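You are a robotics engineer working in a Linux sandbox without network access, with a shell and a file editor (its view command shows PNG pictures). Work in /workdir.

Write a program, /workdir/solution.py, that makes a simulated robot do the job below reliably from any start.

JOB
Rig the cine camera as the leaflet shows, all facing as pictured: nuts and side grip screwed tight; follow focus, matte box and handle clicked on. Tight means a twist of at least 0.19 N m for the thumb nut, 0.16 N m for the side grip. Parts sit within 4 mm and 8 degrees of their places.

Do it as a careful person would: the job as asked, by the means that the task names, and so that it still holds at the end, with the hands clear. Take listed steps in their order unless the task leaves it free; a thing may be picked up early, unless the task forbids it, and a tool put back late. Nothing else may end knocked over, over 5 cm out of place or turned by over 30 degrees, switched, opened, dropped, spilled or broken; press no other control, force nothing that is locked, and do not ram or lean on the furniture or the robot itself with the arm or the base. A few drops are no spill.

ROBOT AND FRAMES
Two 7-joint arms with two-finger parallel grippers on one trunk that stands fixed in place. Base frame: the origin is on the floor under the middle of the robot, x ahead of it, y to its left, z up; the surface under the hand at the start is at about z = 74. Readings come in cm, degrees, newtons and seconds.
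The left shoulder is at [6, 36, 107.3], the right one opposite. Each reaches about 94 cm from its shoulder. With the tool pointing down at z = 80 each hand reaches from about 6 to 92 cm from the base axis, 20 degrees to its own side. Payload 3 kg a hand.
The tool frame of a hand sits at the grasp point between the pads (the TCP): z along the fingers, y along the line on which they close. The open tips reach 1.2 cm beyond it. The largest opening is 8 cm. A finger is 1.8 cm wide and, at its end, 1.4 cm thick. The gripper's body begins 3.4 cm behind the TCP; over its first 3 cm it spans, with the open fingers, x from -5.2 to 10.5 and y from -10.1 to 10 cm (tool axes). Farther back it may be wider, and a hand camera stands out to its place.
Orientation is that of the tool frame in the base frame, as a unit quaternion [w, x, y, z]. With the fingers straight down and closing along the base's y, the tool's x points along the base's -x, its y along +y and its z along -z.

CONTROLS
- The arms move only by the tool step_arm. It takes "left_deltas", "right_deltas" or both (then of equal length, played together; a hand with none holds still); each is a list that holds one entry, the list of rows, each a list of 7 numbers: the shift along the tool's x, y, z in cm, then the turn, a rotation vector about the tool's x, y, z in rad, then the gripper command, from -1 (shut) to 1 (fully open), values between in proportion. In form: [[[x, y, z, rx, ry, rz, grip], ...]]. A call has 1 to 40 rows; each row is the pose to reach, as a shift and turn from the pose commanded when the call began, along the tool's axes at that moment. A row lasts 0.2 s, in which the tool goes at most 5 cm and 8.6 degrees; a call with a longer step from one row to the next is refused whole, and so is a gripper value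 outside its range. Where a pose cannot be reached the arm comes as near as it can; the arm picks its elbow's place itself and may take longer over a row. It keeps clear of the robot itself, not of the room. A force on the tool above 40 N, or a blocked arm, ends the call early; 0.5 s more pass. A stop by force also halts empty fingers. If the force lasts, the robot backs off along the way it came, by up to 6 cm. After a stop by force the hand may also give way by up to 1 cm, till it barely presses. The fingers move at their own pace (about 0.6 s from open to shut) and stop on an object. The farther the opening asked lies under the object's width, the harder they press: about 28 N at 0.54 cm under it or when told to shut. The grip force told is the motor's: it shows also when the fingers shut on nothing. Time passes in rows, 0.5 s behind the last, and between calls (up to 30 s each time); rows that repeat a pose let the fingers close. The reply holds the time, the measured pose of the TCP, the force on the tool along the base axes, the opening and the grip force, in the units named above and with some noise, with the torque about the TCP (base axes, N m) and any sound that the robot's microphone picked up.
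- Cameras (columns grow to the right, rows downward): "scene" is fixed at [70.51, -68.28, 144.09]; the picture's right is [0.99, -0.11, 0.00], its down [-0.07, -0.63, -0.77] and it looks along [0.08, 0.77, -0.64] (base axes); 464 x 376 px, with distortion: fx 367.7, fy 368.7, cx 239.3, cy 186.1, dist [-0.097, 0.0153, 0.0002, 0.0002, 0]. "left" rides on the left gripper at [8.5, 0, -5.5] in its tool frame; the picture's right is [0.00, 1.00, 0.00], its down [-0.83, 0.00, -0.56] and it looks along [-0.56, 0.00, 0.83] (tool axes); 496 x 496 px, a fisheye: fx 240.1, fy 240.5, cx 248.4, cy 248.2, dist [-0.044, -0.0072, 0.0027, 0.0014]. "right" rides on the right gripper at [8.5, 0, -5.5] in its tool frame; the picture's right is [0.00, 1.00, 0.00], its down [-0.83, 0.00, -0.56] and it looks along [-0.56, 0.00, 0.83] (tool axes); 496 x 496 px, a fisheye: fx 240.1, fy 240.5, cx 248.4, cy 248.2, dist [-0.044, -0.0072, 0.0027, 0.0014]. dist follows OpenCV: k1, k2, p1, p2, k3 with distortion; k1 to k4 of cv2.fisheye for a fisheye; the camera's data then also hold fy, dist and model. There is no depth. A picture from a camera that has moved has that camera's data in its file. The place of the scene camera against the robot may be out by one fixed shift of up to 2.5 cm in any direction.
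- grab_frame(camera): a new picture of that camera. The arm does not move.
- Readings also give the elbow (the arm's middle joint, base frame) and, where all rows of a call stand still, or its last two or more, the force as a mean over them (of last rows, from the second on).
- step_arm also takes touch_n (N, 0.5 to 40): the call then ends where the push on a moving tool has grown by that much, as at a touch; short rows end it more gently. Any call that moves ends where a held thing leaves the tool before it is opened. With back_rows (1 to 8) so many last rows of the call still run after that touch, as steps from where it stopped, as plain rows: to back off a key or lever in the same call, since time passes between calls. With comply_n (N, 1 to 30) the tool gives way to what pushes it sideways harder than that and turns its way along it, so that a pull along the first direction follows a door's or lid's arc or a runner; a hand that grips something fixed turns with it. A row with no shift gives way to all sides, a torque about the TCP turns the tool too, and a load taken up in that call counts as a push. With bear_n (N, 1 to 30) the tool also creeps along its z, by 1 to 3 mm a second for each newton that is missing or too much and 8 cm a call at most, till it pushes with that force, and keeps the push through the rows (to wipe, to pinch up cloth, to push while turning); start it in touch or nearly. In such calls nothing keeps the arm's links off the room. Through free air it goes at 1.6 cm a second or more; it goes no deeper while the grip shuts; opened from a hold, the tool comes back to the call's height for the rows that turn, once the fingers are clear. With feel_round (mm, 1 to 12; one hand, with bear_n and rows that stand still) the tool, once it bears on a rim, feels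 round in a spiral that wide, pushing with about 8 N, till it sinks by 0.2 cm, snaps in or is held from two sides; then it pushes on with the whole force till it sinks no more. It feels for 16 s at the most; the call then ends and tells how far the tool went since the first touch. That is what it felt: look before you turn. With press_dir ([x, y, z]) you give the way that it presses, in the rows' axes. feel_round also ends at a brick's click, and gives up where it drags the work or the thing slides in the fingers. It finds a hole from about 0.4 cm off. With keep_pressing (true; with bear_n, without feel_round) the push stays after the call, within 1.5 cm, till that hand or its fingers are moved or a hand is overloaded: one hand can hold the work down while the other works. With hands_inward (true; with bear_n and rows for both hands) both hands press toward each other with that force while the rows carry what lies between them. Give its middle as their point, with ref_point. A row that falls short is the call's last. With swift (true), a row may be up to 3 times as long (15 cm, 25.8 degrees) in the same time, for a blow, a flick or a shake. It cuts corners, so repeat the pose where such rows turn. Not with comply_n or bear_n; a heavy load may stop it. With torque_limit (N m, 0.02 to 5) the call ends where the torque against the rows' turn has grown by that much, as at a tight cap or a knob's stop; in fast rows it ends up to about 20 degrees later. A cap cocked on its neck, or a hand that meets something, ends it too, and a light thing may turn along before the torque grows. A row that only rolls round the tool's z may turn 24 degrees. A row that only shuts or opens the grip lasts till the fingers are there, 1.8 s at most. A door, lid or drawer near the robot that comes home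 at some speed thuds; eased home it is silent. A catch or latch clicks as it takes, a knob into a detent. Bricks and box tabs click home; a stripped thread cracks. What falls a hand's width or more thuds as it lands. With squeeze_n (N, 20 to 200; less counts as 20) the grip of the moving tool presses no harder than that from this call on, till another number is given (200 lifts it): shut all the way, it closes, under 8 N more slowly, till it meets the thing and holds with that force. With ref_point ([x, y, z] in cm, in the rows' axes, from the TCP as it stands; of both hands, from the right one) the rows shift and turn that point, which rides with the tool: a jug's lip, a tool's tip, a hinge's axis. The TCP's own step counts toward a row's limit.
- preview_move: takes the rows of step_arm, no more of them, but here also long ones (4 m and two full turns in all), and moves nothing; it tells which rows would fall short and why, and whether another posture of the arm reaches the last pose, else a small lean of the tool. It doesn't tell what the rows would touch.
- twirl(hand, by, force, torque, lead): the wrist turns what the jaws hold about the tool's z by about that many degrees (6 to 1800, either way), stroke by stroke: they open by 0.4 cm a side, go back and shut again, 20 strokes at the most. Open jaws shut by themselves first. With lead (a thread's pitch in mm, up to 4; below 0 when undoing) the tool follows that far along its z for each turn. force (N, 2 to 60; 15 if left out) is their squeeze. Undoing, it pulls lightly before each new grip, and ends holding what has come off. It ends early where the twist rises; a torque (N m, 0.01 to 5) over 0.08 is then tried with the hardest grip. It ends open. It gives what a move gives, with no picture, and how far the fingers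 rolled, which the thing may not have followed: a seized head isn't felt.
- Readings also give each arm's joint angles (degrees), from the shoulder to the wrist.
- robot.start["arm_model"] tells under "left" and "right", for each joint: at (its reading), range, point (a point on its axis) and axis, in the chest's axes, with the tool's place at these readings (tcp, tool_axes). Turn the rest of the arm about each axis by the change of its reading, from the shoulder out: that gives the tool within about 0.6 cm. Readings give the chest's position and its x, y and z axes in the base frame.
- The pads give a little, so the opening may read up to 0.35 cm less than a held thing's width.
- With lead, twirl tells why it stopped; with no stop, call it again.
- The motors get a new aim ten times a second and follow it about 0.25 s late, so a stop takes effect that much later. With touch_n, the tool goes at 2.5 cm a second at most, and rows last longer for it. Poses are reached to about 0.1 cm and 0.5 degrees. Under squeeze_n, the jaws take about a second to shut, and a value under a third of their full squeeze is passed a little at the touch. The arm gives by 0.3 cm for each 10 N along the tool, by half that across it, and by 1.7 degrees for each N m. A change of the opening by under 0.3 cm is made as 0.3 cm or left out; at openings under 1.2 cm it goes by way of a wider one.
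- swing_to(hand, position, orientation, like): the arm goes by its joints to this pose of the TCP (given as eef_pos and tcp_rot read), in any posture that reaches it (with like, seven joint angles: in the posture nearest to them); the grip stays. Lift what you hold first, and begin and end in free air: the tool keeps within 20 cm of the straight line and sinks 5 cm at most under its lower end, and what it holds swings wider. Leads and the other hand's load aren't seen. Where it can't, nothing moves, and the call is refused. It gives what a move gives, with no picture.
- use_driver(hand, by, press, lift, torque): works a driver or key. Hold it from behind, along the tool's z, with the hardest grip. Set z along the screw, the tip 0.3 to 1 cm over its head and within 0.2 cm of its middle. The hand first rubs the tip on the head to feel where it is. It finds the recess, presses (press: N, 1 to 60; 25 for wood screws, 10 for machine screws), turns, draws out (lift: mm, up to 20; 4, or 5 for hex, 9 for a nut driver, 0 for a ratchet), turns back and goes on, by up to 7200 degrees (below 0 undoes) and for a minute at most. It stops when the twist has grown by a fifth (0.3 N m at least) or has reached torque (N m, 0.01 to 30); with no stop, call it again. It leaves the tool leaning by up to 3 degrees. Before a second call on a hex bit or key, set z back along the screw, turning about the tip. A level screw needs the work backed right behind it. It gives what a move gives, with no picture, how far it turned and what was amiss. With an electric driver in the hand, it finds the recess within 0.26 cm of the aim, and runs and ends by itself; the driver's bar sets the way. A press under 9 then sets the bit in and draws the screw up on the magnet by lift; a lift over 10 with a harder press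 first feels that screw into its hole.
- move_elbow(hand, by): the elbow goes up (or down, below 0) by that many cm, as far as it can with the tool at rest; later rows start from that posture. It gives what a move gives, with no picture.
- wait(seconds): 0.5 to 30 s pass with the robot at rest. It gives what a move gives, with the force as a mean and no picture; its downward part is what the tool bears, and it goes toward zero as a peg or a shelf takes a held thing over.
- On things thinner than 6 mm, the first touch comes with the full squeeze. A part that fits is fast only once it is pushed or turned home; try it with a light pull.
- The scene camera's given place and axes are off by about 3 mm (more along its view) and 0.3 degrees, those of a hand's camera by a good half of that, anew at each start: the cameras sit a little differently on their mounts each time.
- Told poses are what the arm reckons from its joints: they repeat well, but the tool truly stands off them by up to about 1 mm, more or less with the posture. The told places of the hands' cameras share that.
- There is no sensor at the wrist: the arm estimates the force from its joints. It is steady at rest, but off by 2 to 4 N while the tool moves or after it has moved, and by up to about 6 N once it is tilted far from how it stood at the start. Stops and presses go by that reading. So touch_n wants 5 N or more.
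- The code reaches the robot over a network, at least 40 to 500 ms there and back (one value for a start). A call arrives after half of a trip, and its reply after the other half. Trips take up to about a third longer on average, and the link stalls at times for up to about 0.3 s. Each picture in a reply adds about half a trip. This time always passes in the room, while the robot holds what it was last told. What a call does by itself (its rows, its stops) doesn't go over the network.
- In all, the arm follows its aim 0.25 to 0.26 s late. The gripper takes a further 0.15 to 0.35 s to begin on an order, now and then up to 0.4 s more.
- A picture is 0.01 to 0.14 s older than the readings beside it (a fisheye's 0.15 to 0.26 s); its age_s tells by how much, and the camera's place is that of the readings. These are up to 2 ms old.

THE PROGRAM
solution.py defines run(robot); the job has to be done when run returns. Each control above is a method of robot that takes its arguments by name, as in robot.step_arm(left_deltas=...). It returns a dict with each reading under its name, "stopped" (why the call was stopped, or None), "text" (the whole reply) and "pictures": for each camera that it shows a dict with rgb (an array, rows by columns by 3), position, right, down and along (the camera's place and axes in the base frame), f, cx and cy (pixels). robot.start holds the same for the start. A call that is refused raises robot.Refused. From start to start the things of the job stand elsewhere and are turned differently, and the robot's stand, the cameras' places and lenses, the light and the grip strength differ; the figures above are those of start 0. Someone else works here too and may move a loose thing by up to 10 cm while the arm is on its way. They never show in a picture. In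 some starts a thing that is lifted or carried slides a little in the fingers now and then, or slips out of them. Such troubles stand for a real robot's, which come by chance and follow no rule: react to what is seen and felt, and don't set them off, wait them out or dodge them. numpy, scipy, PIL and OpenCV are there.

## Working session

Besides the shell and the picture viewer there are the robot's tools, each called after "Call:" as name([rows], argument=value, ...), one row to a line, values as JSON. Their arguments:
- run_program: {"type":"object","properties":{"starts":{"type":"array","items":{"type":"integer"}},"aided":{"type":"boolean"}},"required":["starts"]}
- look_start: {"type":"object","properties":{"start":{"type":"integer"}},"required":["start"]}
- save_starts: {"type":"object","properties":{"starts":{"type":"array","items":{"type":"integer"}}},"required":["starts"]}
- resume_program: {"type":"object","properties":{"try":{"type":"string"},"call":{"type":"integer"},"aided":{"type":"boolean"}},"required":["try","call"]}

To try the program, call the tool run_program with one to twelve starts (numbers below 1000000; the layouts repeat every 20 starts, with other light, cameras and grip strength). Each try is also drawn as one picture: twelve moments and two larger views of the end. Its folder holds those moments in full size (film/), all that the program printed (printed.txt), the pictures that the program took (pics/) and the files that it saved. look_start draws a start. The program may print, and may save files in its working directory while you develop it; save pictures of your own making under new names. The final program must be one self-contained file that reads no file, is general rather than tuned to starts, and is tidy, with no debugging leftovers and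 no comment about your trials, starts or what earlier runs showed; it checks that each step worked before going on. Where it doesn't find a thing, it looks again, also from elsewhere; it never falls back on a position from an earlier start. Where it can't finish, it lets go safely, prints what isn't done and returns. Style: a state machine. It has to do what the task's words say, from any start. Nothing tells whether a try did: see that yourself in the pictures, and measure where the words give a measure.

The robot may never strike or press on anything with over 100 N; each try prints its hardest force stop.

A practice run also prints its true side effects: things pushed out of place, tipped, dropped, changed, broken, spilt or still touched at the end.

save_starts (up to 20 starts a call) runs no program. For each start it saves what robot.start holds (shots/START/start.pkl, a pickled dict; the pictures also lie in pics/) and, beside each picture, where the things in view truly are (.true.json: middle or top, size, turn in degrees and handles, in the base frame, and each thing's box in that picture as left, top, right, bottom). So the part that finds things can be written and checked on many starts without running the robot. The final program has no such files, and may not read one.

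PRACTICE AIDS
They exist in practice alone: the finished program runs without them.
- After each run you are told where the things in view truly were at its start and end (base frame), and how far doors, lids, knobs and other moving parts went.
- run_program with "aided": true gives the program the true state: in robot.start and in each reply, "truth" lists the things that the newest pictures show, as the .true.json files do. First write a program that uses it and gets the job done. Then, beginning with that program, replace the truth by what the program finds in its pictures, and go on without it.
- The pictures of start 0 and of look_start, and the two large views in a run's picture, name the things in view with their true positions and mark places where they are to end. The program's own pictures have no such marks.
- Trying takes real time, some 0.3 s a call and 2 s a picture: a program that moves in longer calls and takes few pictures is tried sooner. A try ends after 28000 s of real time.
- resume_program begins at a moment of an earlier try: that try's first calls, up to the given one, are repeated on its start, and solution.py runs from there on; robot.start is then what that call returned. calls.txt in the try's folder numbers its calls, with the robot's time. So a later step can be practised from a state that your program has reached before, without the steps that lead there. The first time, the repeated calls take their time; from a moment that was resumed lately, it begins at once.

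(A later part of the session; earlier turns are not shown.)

```bash
cd /workdir && cat src/25_kinds.py src/35_fit.py src/40_find.py
```

```text
class Pinch:
    """Where the fingers close on a part: along `axis`, on `width` cm round `centre`.

    An inside pinch enters a hollow with the fingers closer together and then spreads them.
    One that doesn't `mount` only serves to move the part about on the table.
    """

    def __init__(self, axis, centre, width, inside=False, mounts=True, price=0):
        self.axis, self.centre, self.width = np.eye(3)["xyz".index(axis)], np.array(centre, float), width
        self.inside, self.mounts, self.price = inside, mounts, price
        self.openings = [width - 0.9] if inside else [min(8.0, width + more) for more in (2.0, 1.2, 0.55)]

    def tools(self):
        """The hand's poses all round the closing line, in the part's frame."""
        ahead = np.array([1.0, 0, 0]) if self.axis[2] else -UP
        for side, angle in itertools.product(BOTH, range(-180, 180, 15)):
            z = Rotation.from_rotvec(self.axis * np.radians(angle)).apply(ahead)
            yield pose(self.centre, np.c_[np.cross(side * self.axis, z), side * self.axis, z])


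class Kind:
    """A sort of part.  `fold` counts the turns about its z that leave it the same (0: any).

    `perch` is the height of the rails on which it may lie; `upright` tells if it stands by itself.
    """

    def __init__(self, solids, pinches, fold=1, perch=0.0, upright=True):
        self.shape, self.pinches = Shape(solids), pinches
        self.fold, self.perch, self.upright = fold, perch, upright
        self.mass = np.average([solid.corners.mean(0) for solid in solids], 0,
                               [ConvexHull(solid.corners).volume for solid in solids])
        self.rests = [self.tidied(rest) for rest in self.find_rests()]
        self.grips = [(pinch, twin @ tool) for pinch in pinches for tool in pinch.tools()
                      for twin in self.twins()[:1 if fold else 6]]
        self.patterns = {}

    def find_rests(self):
        """The poses in which the part lies steadily on a level top, the upright one first."""
        corners, mass = self.shape.corners, self.mass
        hull = ConvexHull(corners)
        depths = -hull.equations @ np.r_[mass, 1]
        downs = [-UP]
        for k in np.argsort(depths):
            down = hull.equations[k, :3]
            steady = depths[k] <= depths[hull.equations[:, :3] @ down > 0.97].min() + 1e-6
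            inside = (hull.equations @ np.r_[mass + (depths[k] - 1e-3) * down, 1] < 0).all()
            if steady and inside and not any(self.alike(down, other) for other in downs):
                downs.append(down)
        rots = [Rotation.align_vectors([-UP], [down])[0].as_matrix() for down in downs]
        spans = [corners @ rot.T for rot in rots]
        return [pose(-np.r_[(s.min(0) + s.max(0))[:2] / 2, s[:, 2].min()], rot) for rot, s in zip(rots, spans)]

    def alike(self, one, other):
        """Whether two directions in the part's frame are about the same to it."""
        if not self.fold:
            return abs(np.arccos(np.clip(one[2], -1, 1)) - np.arccos(np.clip(other[2], -1, 1))) < 0.4
        return any(one @ turn("z", 360 * k / self.fold) @ other > 0.92 for k in range(self.fold))

    def twins(self):
        """The turns that leave the part the same."""
        return [pose(rot=turn("z", angle)) for angle in range(0, 360, 360 // (self.fold or 12))]

    def stands(self, rest):
        """Whether the part can be set down in that rest without toppling."""
        place = self.rests[rest]
        corners = apply(place, self.shape.corners) - apply(place, self.mass)
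        rocked = [turn("z", bearing) @ turn("x", 8) @ UP for bearing in range(0, 360, 30)]
        return self.upright if rest == 0 else (corners @ np.transpose(rocked)).min(0).max() < corners[:, 2].min()

    def tidied(self, place):
        """The pose with a round part's y laid level, and a part that nearly stands stood straight."""
        if tilt(place) < 3 and not self.perch:
            rot = turn("z", heading(place) if self.fold else 0)
            return pose(apply(place, self.shape.centre) - rot @ self.shape.centre, rot)
        return place if self.fold else place @ pose(rot=turn("z", np.degrees(np.arctan2(place[2, 1], place[2, 0]))))


def aside(axis, centre, width):
    return Pinch(axis, centre, width, mounts=False)


BASE = Kind(rod_base(), [Pinch("x", (2.45, 0, 5.25), 5.25, inside=True), aside("y", (10.6, 0, 5.4), 6.28)]
            + [aside("y", (-9.77, side * 3, 2.7), 1.46) for side in BOTH])
del BASE.rests[1:]
FOCUS = Kind(follow_focus(), [Pinch("x", (0, 0, 2.0), 1.76), aside("y", (0, -5.13, 3.9), 5.2), aside("y", (0, -5.13, 3.4), 5.2),
                              aside("z", (0, 0, 1.2), 2.35), aside("z", (0, -5.6, 2.35), 4.7), aside("z", (0, -7.45, 2.6), 3.14)])
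GRIP = Kind(side_grip(), [Pinch("y", (0, 0, 7.3), 3.0), aside("y", (0, 0, 6.5), 3.05)], fold=0)
POST = Kind(cage_post(), [Pinch("y", (0, 0, 6.3), 1.56)], fold=0)
CAMERA = Kind(cine_camera(), [Pinch("y", (-1.5, 0, 5.8), 5.5), Pinch("y", (-1.5, 0, 6.7), 5.5, price=8), aside("y", (-3, 0, 3.5), 5.5), aside("y", (2.8, 0, 3.5), 5.5),
                              aside("y", (-1.5, 0, 1.2), 5.5), aside("z", (-3, 1.5, 3.5), 6.98), aside("z", (-3, -1.5, 3.5), 6.98)])
MATTE = Kind(matte_box(), [Pinch("y", (0.88, 0, 10.3), 3.9, inside=True), Pinch("y", (1.1, 0, 10.6), 3.9, inside=True, price=8)])
TEAL_FILTER, ORANGE_FILTER = (Kind(filter_frame(paint), [Pinch("y", (0, 0, 9.6), 2.55)], fold=2, upright=False)
                              for paint in (TEAL, ORANGE))
PLATE = Kind(top_plate(), [Pinch("x", (0, 0, 1.25), 6.98), Pinch("x", (2.1, 0, 2.08), 1.0, price=8)] + [aside("x", (0, side * 4, 0.4), 6.98) for side in BOTH], perch=0.9)
NUT = Kind(thumb_nut(), [Pinch("y", (0, 0, 1.85), 2.5), aside("y", (0, 0, 0.9), 2.5)], fold=0)
MIC = Kind(microphone(), [Pinch("y", (0.15, 0, 2.8), 2.18), aside("x", (-0.37, 0, 2.8), 6.55), aside("z", (0.15, 0, 1.9), 3.75)])
BATTERY = Kind(battery(), [Pinch("y", (0, 0, 6.0), 5.36), Pinch("x", (0, 0, 6.0), 3.76),
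                           aside("y", (0, 0, 1.2), 5.36), aside("x", (0, 0, 1.2), 3.76)], fold=2)
HANDLE = Kind(top_handle(), [Pinch("y", (0, 0, 4.0), 2.1), aside("x", (0, 0, 1.9), 2.18), aside("z", (-3, 0, 4.13), 1.7)],
              upright=False)
MONITOR = Kind(field_monitor(), [Pinch("x", (0, 0, 6.0), 1.56), aside("y", (0, 0, 0.9), 2.2), aside("z", (0, 3, 4.4), 5.49),
                                 aside("z", (0, -3, 4.4), 5.49)])
# ---------------------------------------------------------------- fitting a model to pictures

SURE, CLEAR, LIKELY, FAINT = 0.5, 0.42, 0.3, 0.22


class Edges:
    """How much each outline point looks like its edge, at offsets along its normal in the picture."""
    STEP = 0.5

    def __init__(self, shape, place, views, others, reach):
        self.offsets = np.arange(-reach, reach + 0.01, self.STEP)
        wider = np.arange(-reach - 2.5, reach + 2.51, self.STEP)
        rows = [np.zeros((0, len(self.offsets)))] * 2 + [np.zeros((0, 6)), np.zeros(0, bool), np.zeros(0, int)]
        for view in views:
            outline = Outline(view, shape, place, others + view.bodies)
            if len(outline.index) < 5:
                continue
            along = outline.normals[:, None, ::-1] * [-1, 1]
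            pixels = outline.pixels[:, None] + wider[:, None] * outline.normals[:, None]
            profile = sum(view.sample(view.rgb, pixels + k * along) for k in (-1.5, -0.5, 0.5, 1.5)) / 4
            root = np.sqrt(profile / view.white + 0.03)
            rise = root[:, 7:-3] + root[:, 6:-4] - root[:, 4:-6] - root[:, 3:-7]
            tones = view.tones(profile)
            unlike = mismatch(tones[:, :-8, :], outline.paints[:, :1])[:, 1:-1] \
                + mismatch(tones[:, 8:], outline.paints[:, 1:])[:, 1:-1]
            points = apply(place, outline.points)
            slope = np.stack([((view.project(points + 1e-3 * axis) - outline.pixels) * outline.normals).sum(1)
                              for axis in np.eye(3)], 1) * 1e3
            found = [np.linalg.norm(rise, axis=2), 1 / (1 + (unlike / 14) ** 2),
                     np.c_[slope, np.cross(points - place[:3, 3], slope)],
                     outline.paints[:, 0] != outline.paints[:, 1], shape.owner[outline.index]]
            rows = [np.concatenate(pair) for pair in zip(rows, found)]
        self.strength, self.likeness, self.jacobian, self.contrast, self.owner = rows
        s = self.strength
        crest = np.zeros_like(s, bool)
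        crest[:, 1:-1] = (s[:, 1:-1] >= s[:, :-2]) & (s[:, 1:-1] > s[:, 2:])
        self.peaks = crest * np.clip((s - 0.03) / 0.13, 0, 1) * (0.2 + 0.8 * self.likeness)
        before, after = np.roll(s, 1, 1), np.roll(s, -1, 1)
        self.exact = self.offsets + self.STEP * np.clip(
            0.5 * (before - after) / np.minimum(before - 2 * s + after, -1e-9), -1, 1)

    def __len__(self):
        return len(self.strength)

    def telling(self):
        """How much each point says: most on small solids, where paints meet and in rare directions."""
        shifts = unit(self.jacobian[:, :3])
        rarity = (shifts @ np.linalg.inv(shifts.T @ shifts + 0.02 * len(self) * np.eye(3)) * shifts).sum(1)
        return (0.3 + self.contrast) * rarity / np.sqrt(np.bincount(self.owner)[self.owner] + 20)

    def comb(self, spread, tries=1200):
        """The twist that brings most points onto edges, by a shrinking random search."""
        random = np.random.default_rng(0)
        some = np.linspace(0, len(self) - 1, min(len(self), 400)).astype(int)
        peaks, best = self.peaks[some], np.zeros((1, 6))
        for share in (1.0, 0.45, 0.2, 0.08):
            blur = (0.6 + share * self.offsets[-1] / 8) / self.STEP
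            gain = peaks.copy()
            for k in range(1, int(2.5 * blur) + 1):
                fade = np.exp(-0.5 * (k / blur) ** 2)
                gain[:, k:] = np.maximum(gain[:, k:], fade * peaks[:, :-k])
                gain[:, :-k] = np.maximum(gain[:, :-k], fade * peaks[:, k:])
            gain[:, [0, -1]] = 0
            twists = best[np.arange(tries) % len(best)] + share * random.normal(size=(tries, 6)) * spread
            twists[:len(best)] = best
            at = np.round((self.jacobian[some] @ twists.T - self.offsets[0]) / self.STEP).astype(int)
            score = np.take_along_axis(gain, np.clip(at, 0, len(self.offsets) - 1), 1).mean(0)
            best = twists[np.argsort(0.002 * ((twists / spread) ** 2).sum(1) - score)[:16]]
        return best[0]

    def nearest(self, twist, blur):
        """For each point the offset of the edge that it would follow, and how far that is trusted."""
        miss = self.exact - (self.jacobian @ twist)[:, None]
        weight = self.peaks / (1 + (miss / blur) ** 2) ** 2
        rows, pick = np.arange(len(self)), weight.argmax(1)
        return self.exact[rows, pick], weight[rows, pick]


class Fit:
    """A shape's pose, fitted to the edges in some views.

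    `spread` holds the standard deviations of the first guess along and about the axes of the
    views' frame (cm, degrees).  `score` is the share of the outline that lies on fitting edges.
    """

    def __init__(self, shape, guess, views, spread, others=()):
        spread = np.r_[spread[:3], np.radians(spread[3:])]
        self.shape, self.place, self.error = shape, guess, spread
        self.score, self.merit, self.count = 0.0, 0.0, 0
        nearest = min(np.linalg.norm(view.place[:3, 3] - apply(guess, shape.centre)) for view in views)
        doubt = 240 / nearest * (spread[:3].max() + 0.5 * shape.radius * spread[3:].max())
        for share in (1.0, 0.4, 0, 0) if doubt > 3 else (1.0, 0):
            edges = Edges(shape, self.place, views, list(others), min(36, round(3 + 2 * share * doubt)))
            if len(edges) < 15:
                return
            twist = edges.comb(share * spread) if share else np.zeros(6)
            sofar = twist_between(guess, self.place)
            for blur in (1.5, 1.2, 1.0, 0.8):
                offset, weight = edges.nearest(twist, blur)
                trust = edges.jacobian.T * weight * 0.5
                information = trust @ edges.jacobian + np.diag(spread ** -2)
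                twist = np.linalg.solve(information, trust @ offset - sofar / spread ** 2)
            self.place = nudged(self.place, twist)
        weight = edges.nearest(twist, 1.5)[1]
        self.count = len(edges)
        self.score = np.average(weight, weights=edges.telling())
        self.error = np.sqrt(np.diag(np.linalg.inv(information)))

    def judge(self, views, others):
        """Set `merit`: the score, lessened where the faces have other colours or the place is taken."""
        self.agreement = agreement(self.shape, self.place, views, others)
        overlap = -clearance([(self.shape, self.place)], list(others), 0)
        self.merit = self.score * self.agreement * (1 if overlap < 0.3 else 0.4)
        return self


def agreement(shape, place, views, others):
    """How well the pictures show the body's paints where its faces would be, from 0 to 1."""
    likeness, area = np.zeros(WOOD + 1), np.zeros(WOOD + 1)
    for view in views:
        corners = view.project(apply(place, shape.corners))
        low, high = np.maximum(corners.min(0), 0), np.minimum(corners.max(0), 496)
        pixels = Grid(low, high, max(1.0, np.sqrt(abs(np.prod(high - low)) / 1500))).cells.reshape(-1, 2)
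        pixels = pixels[view.shows(pixels, 2)]
        _, body, _, normal, paint = cast([(shape, place)] + list(others) + view.bodies,
                                         view.place[:3, 3], view.rays(pixels))
        own = (body == 0) & (paint <= WOOD) & (paint != HOLE)
        if own.any():
            tones = view.tones(view.sample(view.rgb, pixels[own][None])[0])
            np.add.at(likeness, paint[own], 1 / (1 + (mismatch(tones, paint[own], normal[own, 2].clip(0, 1)) / 7) ** 2))
            np.add.at(area, paint[own], 1)
    seen = area >= 4
    return np.exp(np.average(np.log(likeness[seen] / area[seen] + 0.03), weights=area[seen] ** 0.3)) if seen.any() else 0.0


# ---------------------------------------------------------------- finding things on the table

class Grid:
    """Square cells over a level rectangle."""

    def __init__(self, low, high, size):
        self.low, self.size = np.array(low, float), size
        self.cells = np.stack(np.meshgrid(*(np.arange(a, b, size) for a, b in zip(low, high)), indexing="ij"), -1)
        self.shape = self.cells.shape[:2]

    def points(self, z):
        return np.dstack([self.cells, np.full(self.shape, z)])

    def index(self, points):
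        at = np.round((points[..., :2] - self.low) / self.size).astype(int)
        return tuple(np.moveaxis(np.clip(at, 0, np.array(self.shape) - 1), -1, 0))

    def footprint(self, bodies, margin=0.0):
        covered = np.zeros(self.shape, np.uint8)
        for shape, place in bodies:
            for solid in shape.solids:
                at = np.round((apply(place, solid.corners)[:, 1::-1] - self.low[::-1]) / self.size).astype(np.int32)
                cv2.fillConvexPoly(covered, cv2.convexHull(at), 1)
        return distance_transform_edt(covered == 0) * self.size <= margin if bodies else covered > 0


def disc(radius):
    return cv2.getStructuringElement(cv2.MORPH_ELLIPSE, (2 * radius + 1,) * 2)


def opened(mask, radius):
    return cv2.morphologyEx(mask.astype(np.uint8), cv2.MORPH_OPEN, disc(radius)) > 0


def closed(mask, radius):
    return ~opened(~mask, radius)


def largest(mask):
    _, labels, stats, _ = cv2.connectedComponentsWithStats(mask.astype(np.uint8))
    areas = stats[:, cv2.CC_STAT_AREA]
    return mask & (areas[labels] >= areas[1:].max(initial=0))


class Ground:
    """A map of the table: its two trays of parts, where it is bare, and how high the leaflet may stand."""

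    def __init__(self, views, bodies):
        self.grid = grid = Grid((20, -80), (115, 80), 0.7)
        light, red, blue, rough = self.mosaic(views, bodies)
        covered = grid.footprint(bodies, 2.5)
        self.rims = [(TRAY_RIM, place) for place in self.find_trays(views, bodies, rough, covered | (np.abs(light + 0.35) < 0.22))]
        floors = [(TRAY_FLOOR, place) for _, place in self.rims]
        self.in_tray, near_tray = grid.footprint(floors), grid.footprint(floors, 0.8)
        pale = (np.abs(light) < 0.35) & (np.abs(red) < 0.15) & (np.abs(blue) < 0.15)
        plain = (pale & (rough < 0.02)) | covered
        joined = largest(opened(plain | grid.footprint(floors, 3), 3))
        bare = closed(opened(joined & plain & ~near_tray, 3), 2) & ~near_tray
        self.top = binary_fill_holes(closed(opened(pale, 2) | self.in_tray, 14))
        paper = (cv2.blur(rough, (5, 5)) > 0.015) & (cv2.blur(light, (7, 7)) > -0.25) & (red < 0.1)
        paper = closed(largest(opened(paper & ~bare & ~near_tray, 4)), 12)
        self.tall = np.clip(1.7 * (distance_transform_edt(paper) * grid.size - 1), 0, 27)
        self.room = distance_transform_edt(bare & ~paper) * grid.size

    def mosaic(self, views, bodies):
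        """Each cell's tones and roughness, over the views that show it."""
        cells = self.grid.points(TABLE + 0.4)
        total, weight = np.zeros(self.grid.shape + (4,)), np.zeros(self.grid.shape + (1,))
        for view in views:
            rays, pixels = unit(cells - view.place[:3, 3]), view.project(cells)
            hidden = cast(view.bodies + bodies, view.place[:3, 3], rays.reshape(-1, 3))[1].reshape(self.grid.shape) >= 0
            worth = rays[..., 2] ** 4 * view.shows(pixels, 10) * (cv2.dilate(hidden.astype(np.uint8), disc(1)) == 0)
            tones = view.tones(cv2.GaussianBlur(view.rgb, (0, 0), 1.3))
            rough = cv2.blur(np.hypot(*np.gradient(tones[..., 0])), (3, 3))
            total += worth[..., None] * view.sample(np.dstack([tones, rough]), pixels)
            weight += worth[..., None]
        return np.moveaxis(np.where(weight > 0, total / (weight + 1e-9), (-1, 0, 0, 0)), -1, 0)

    def find_trays(self, views, bodies, rough, grey):
        """The places of the two trays: a rough line round a grey floor."""
        stencil = Grid((-21, -21), (21.1, 21.1), self.grid.size)
        yaws, votes = np.arange(-90, 90, 2), []
        for yaw in yaws:
            out = (np.abs(stencil.cells @ turn("z", yaw)[:2, :2]) - TRAY_FLOOR.high[:2] + 0.2).max(-1)
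            line = cv2.filter2D(np.minimum(rough, 0.05), -1, np.exp(-(out / 0.6) ** 2) - 0.25 * np.exp(-(out / 2.0) ** 2))
            votes.append(line * cv2.filter2D(1.0 * grey, -1, (out < 0) / (out < 0).sum(), borderType=cv2.BORDER_CONSTANT) ** 2)
        votes = np.array(votes)
        for _ in range(2):
            k, i, j = np.unravel_index(votes.argmax(), votes.shape)
            guess = pose((*self.grid.cells[i, j], TABLE), turn("z", yaws[k]))
            votes[:, np.linalg.norm(self.grid.cells - guess[:2, 3], axis=-1) < 35] = 0
            yield Fit(TRAY_RIM, guess, views, np.array([0.3, 0.3, 0.01, 0.01, 0.01, 1]), bodies).place

    def headroom(self, bodies):
        """How far the bodies stay above the leaflet."""
        points = np.vstack([apply(place, shape.wire) for shape, place in bodies])
        tall = self.tall[self.grid.index(points)]
        return np.min((points[:, 2] - TABLE - tall)[tall > 0], initial=np.inf)

    def level(self, point):
        """The height of what lies under a point: the table, or a tray's floor."""
        return TABLE + 0.4 * self.in_tray[self.grid.index(point)]

    def margin(self, points):
        """How far the points lie inside the bare part of the table."""
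        return self.room[self.grid.index(points)].min(-1)


def nearest_views(views, point):
    return sorted((view for view in views if view.sees(point)), key=lambda view: np.linalg.norm(view.place[:3, 3] - point))[:4]


def pattern(kind, rest):
    """What a resting part shows from above, as points with their paint or their edge's bearing."""
    if rest not in kind.patterns:
        shape, place = kind.shape, kind.rests[rest]
        random = np.random.default_rng(0)
        inner = apply(place, np.vstack([random.dirichlet(np.full(len(s.corners), 0.2), 6 + int(12 * s.radius)) @ s.corners
                                        for s in shape.solids]))
        eyes = [turn("z", bearing) @ (16, 0, 35) for bearing in range(0, 360, 45)]
        seen = np.array([cast([(shape, place)], eye, unit(inner - eye))[4] for eye in eyes])
        steady = {paint: random.permutation(inner[(seen == paint).sum(0) >= 7]) for paint in range(WOOD + 1)}
        spots = {paint: points[:int(2 * np.sqrt(len(points)))] for paint, points in steady.items() if len(points) > 3}
        above = View({"position": (0, 0, 200), "right": (1, 0, 0), "down": (0, -1, 0), "along": (0, 0, -1),
                      "f": 2400, "cx": 0, "cy": 0, "dist": np.zeros(4), "rgb": 0})
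        outline = Outline(above, shape, place, [], 50)
        bearings = np.degrees(np.arctan2(-outline.normals[:, 1], outline.normals[:, 0]))
        kind.patterns[rest] = spots, np.c_[apply(place, outline.points), bearings]
    return kind.patterns[rest]


class Search:
    """Looks for parts in a rectangle of the table, by letting paints and edges vote."""
    LEVEL, PAD = 0.5, 32

    def __init__(self, views, ground, low, high):
        self.views, self.grid, self.layers, self.pictures = views, Grid(low, high, 0.5), {}, []
        self.on_table = ground.top[ground.grid.index(self.grid.cells)]
        for view in views:
            soft = cv2.GaussianBlur(view.rgb, (0, 0), 1.2)[::2, ::2]
            pixels = 2.0 * np.indices(soft.shape[:2])[::-1].transpose(1, 2, 0)
            rays = view.rays(pixels[::2, ::2])
            clear = cast(view.bodies, view.place[:3, 3], rays.reshape(-1, 3))[1].reshape(rays.shape[:2]) < 0
            clear = cv2.resize(cv2.erode(clear.astype(np.uint8), np.ones((5, 5))), soft.shape[1::-1])
            tones = view.tones(soft)
            likeness = [np.float32(1 / (1 + (mismatch(tones, paint, 0.7) / 5) ** 2)) for paint in range(WOOD + 1)]
            light = view.tones(cv2.blur(view.rgb, (3, 3)))[..., 0]
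            specks = cv2.erode(light, disc(5) - np.pad(disc(4), 1)) - light
            likeness[HOLE] = np.float32(np.clip(cv2.dilate(specks, disc(4))[::2, ::2] / 0.5, 0, 1))
            self.pictures.append((np.float32(clear * view.shows(pixels, 4)), np.sqrt(soft / view.white + 0.03), likeness))

    def layer(self, level):
        """For one height: each paint's likeness, then the edges at four bearings, over all views."""
        if level not in self.layers:
            cells = self.grid.points(TABLE + 0.2 + level * self.LEVEL)
            total, weight = np.zeros((WOOD + 5,) + self.grid.shape, np.float32), 1e-7
            for view, (clear, root, likeness) in zip(self.views, self.pictures):
                pixels, sight = view.project(cells) / 2, cells - view.place[:3, 3]
                worth = view.sample(clear, pixels) * (sight[..., 2] / (sight ** 2).sum(-1) * 20) ** 2
                flat = view.sample(root, pixels)
                dx, dy = cv2.Sobel(flat, -1, 0, 1) / 4, cv2.Sobel(flat, -1, 1, 0) / 4
                slopes = [np.linalg.norm(d, axis=-1) for d in (dx, (dx + dy) * 0.71, dy, (dy - dx) * 0.71)]
                edges = [np.clip((slopes[k] - 0.5 * slopes[k - 2] - 0.02) / 0.16, 0, 1) for k in range(4)]
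                total += worth * np.array([view.sample(image, pixels) for image in likeness] + edges)
                weight = weight + worth
            self.layers[level] = np.pad(np.float32(total / weight), [(0, 0)] + [(self.PAD, self.PAD)] * 2)
        return self.layers[level]

    def tally(self, points, channels):
        total = np.zeros(self.grid.shape, np.float32)
        steps = np.round(points / (self.grid.size, self.grid.size, self.LEVEL)).astype(int) + (self.PAD, self.PAD, 0)
        for (i, j, level), channel in zip(steps, channels):
            total += self.layer(level)[channel, i:i + total.shape[0], j:j + total.shape[1]]
        return total / len(points)

    def guesses(self, kind, rest, lift, others, count):
        """The best-voted poses of a part that rests in the given way, each with its vote."""
        spots, edges = pattern(kind, rest)
        round_part = not kind.fold and abs(kind.rests[rest][2, 2]) > 0.9
        yaws = [0] if round_part else np.arange(0, 360, np.clip(45 / np.abs(edges[:, :2]).max(), 4, 12))
        best, best_yaw = np.zeros(self.grid.shape), np.zeros(self.grid.shape)
        for yaw in yaws:
            spin = turn("z", yaw).T
            bearings = np.round((edges[:, 3] + yaw) / 45).astype(int) % 4
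            votes = self.tally(edges[:, :3] @ spin + lift * UP, WOOD + 1 + bearings)
            for paint, points in spots.items():
                votes *= (0.05 + self.tally(points @ spin + lift * UP, [paint] * len(points))) ** (1.5 / len(spots))
            best_yaw[votes > best] = yaw
            best = np.maximum(best, votes)
        best[self.grid.footprint(others) | ~self.on_table] *= 0.3
        found = []
        for _ in range(count):
            cell = np.unravel_index(best.argmax(), best.shape)
            at = self.grid.cells[cell]
            found.append((best[cell], pose((*at, TABLE + 0.2 + lift), turn("z", best_yaw[cell])) @ kind.rests[rest]))
            best[np.linalg.norm(self.grid.cells - at, axis=-1) < 0.4 * kind.shape.radius + 0.5] = 0
        return found

    def find(self, kind, others, doubted=()):
        """The best fit of the part, upright if that convinces, else lying in any way; doubted places rank lower."""
        def rank(fit):
            suspect = any(np.linalg.norm(apply(fit.place, kind.shape.centre) - spot) < 2 for spot in doubted)
            return fit.merit * (1.15 if tilt(fit.place) < 25 else 1) * (0.6 if suspect else 1)

        fits = []
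        for ways in ({(0, 0), (0, kind.perch)}, [(rest, 0) for rest in range(1, len(kind.rests))]):
            guesses = sorted((g for way in ways for g in self.guesses(kind, *way, others, 6)), key=lambda g: -g[0])
            for vote, guess in guesses[:10]:
                if vote > 0.5 * guesses[0][0]:
                    fits += self.tried(kind, guess, others)
            if max(map(rank, fits), default=0) > 1.15 * SURE:
                break
        return max(fits, key=rank, default=None)

    def tried(self, kind, guess, others):
        """Fits from a guess and from its half turns."""
        shape = kind.shape
        views = nearest_views(self.views, apply(guess, shape.centre))
        if len(views) < 2:
            return []
        rock = 7 if kind.perch or tilt(guess) > 20 else 2
        spread = np.array([0.4, 0.4, 0.3, rock, rock, 5])
        fits = [Fit(shape, guess, views, spread, others).judge(views, others)]
        flipped = fits[0].place @ pose(shape.centre, turn("z", 180)) @ pose(-shape.centre)
        if kind.fold == 1 and fits[0].score > 0.25 and flipped[2, :3] @ guess[2, :3] > 0.8:
            fits.append(Fit(shape, flipped, views, spread, others).judge(views, others))
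        return fits
```

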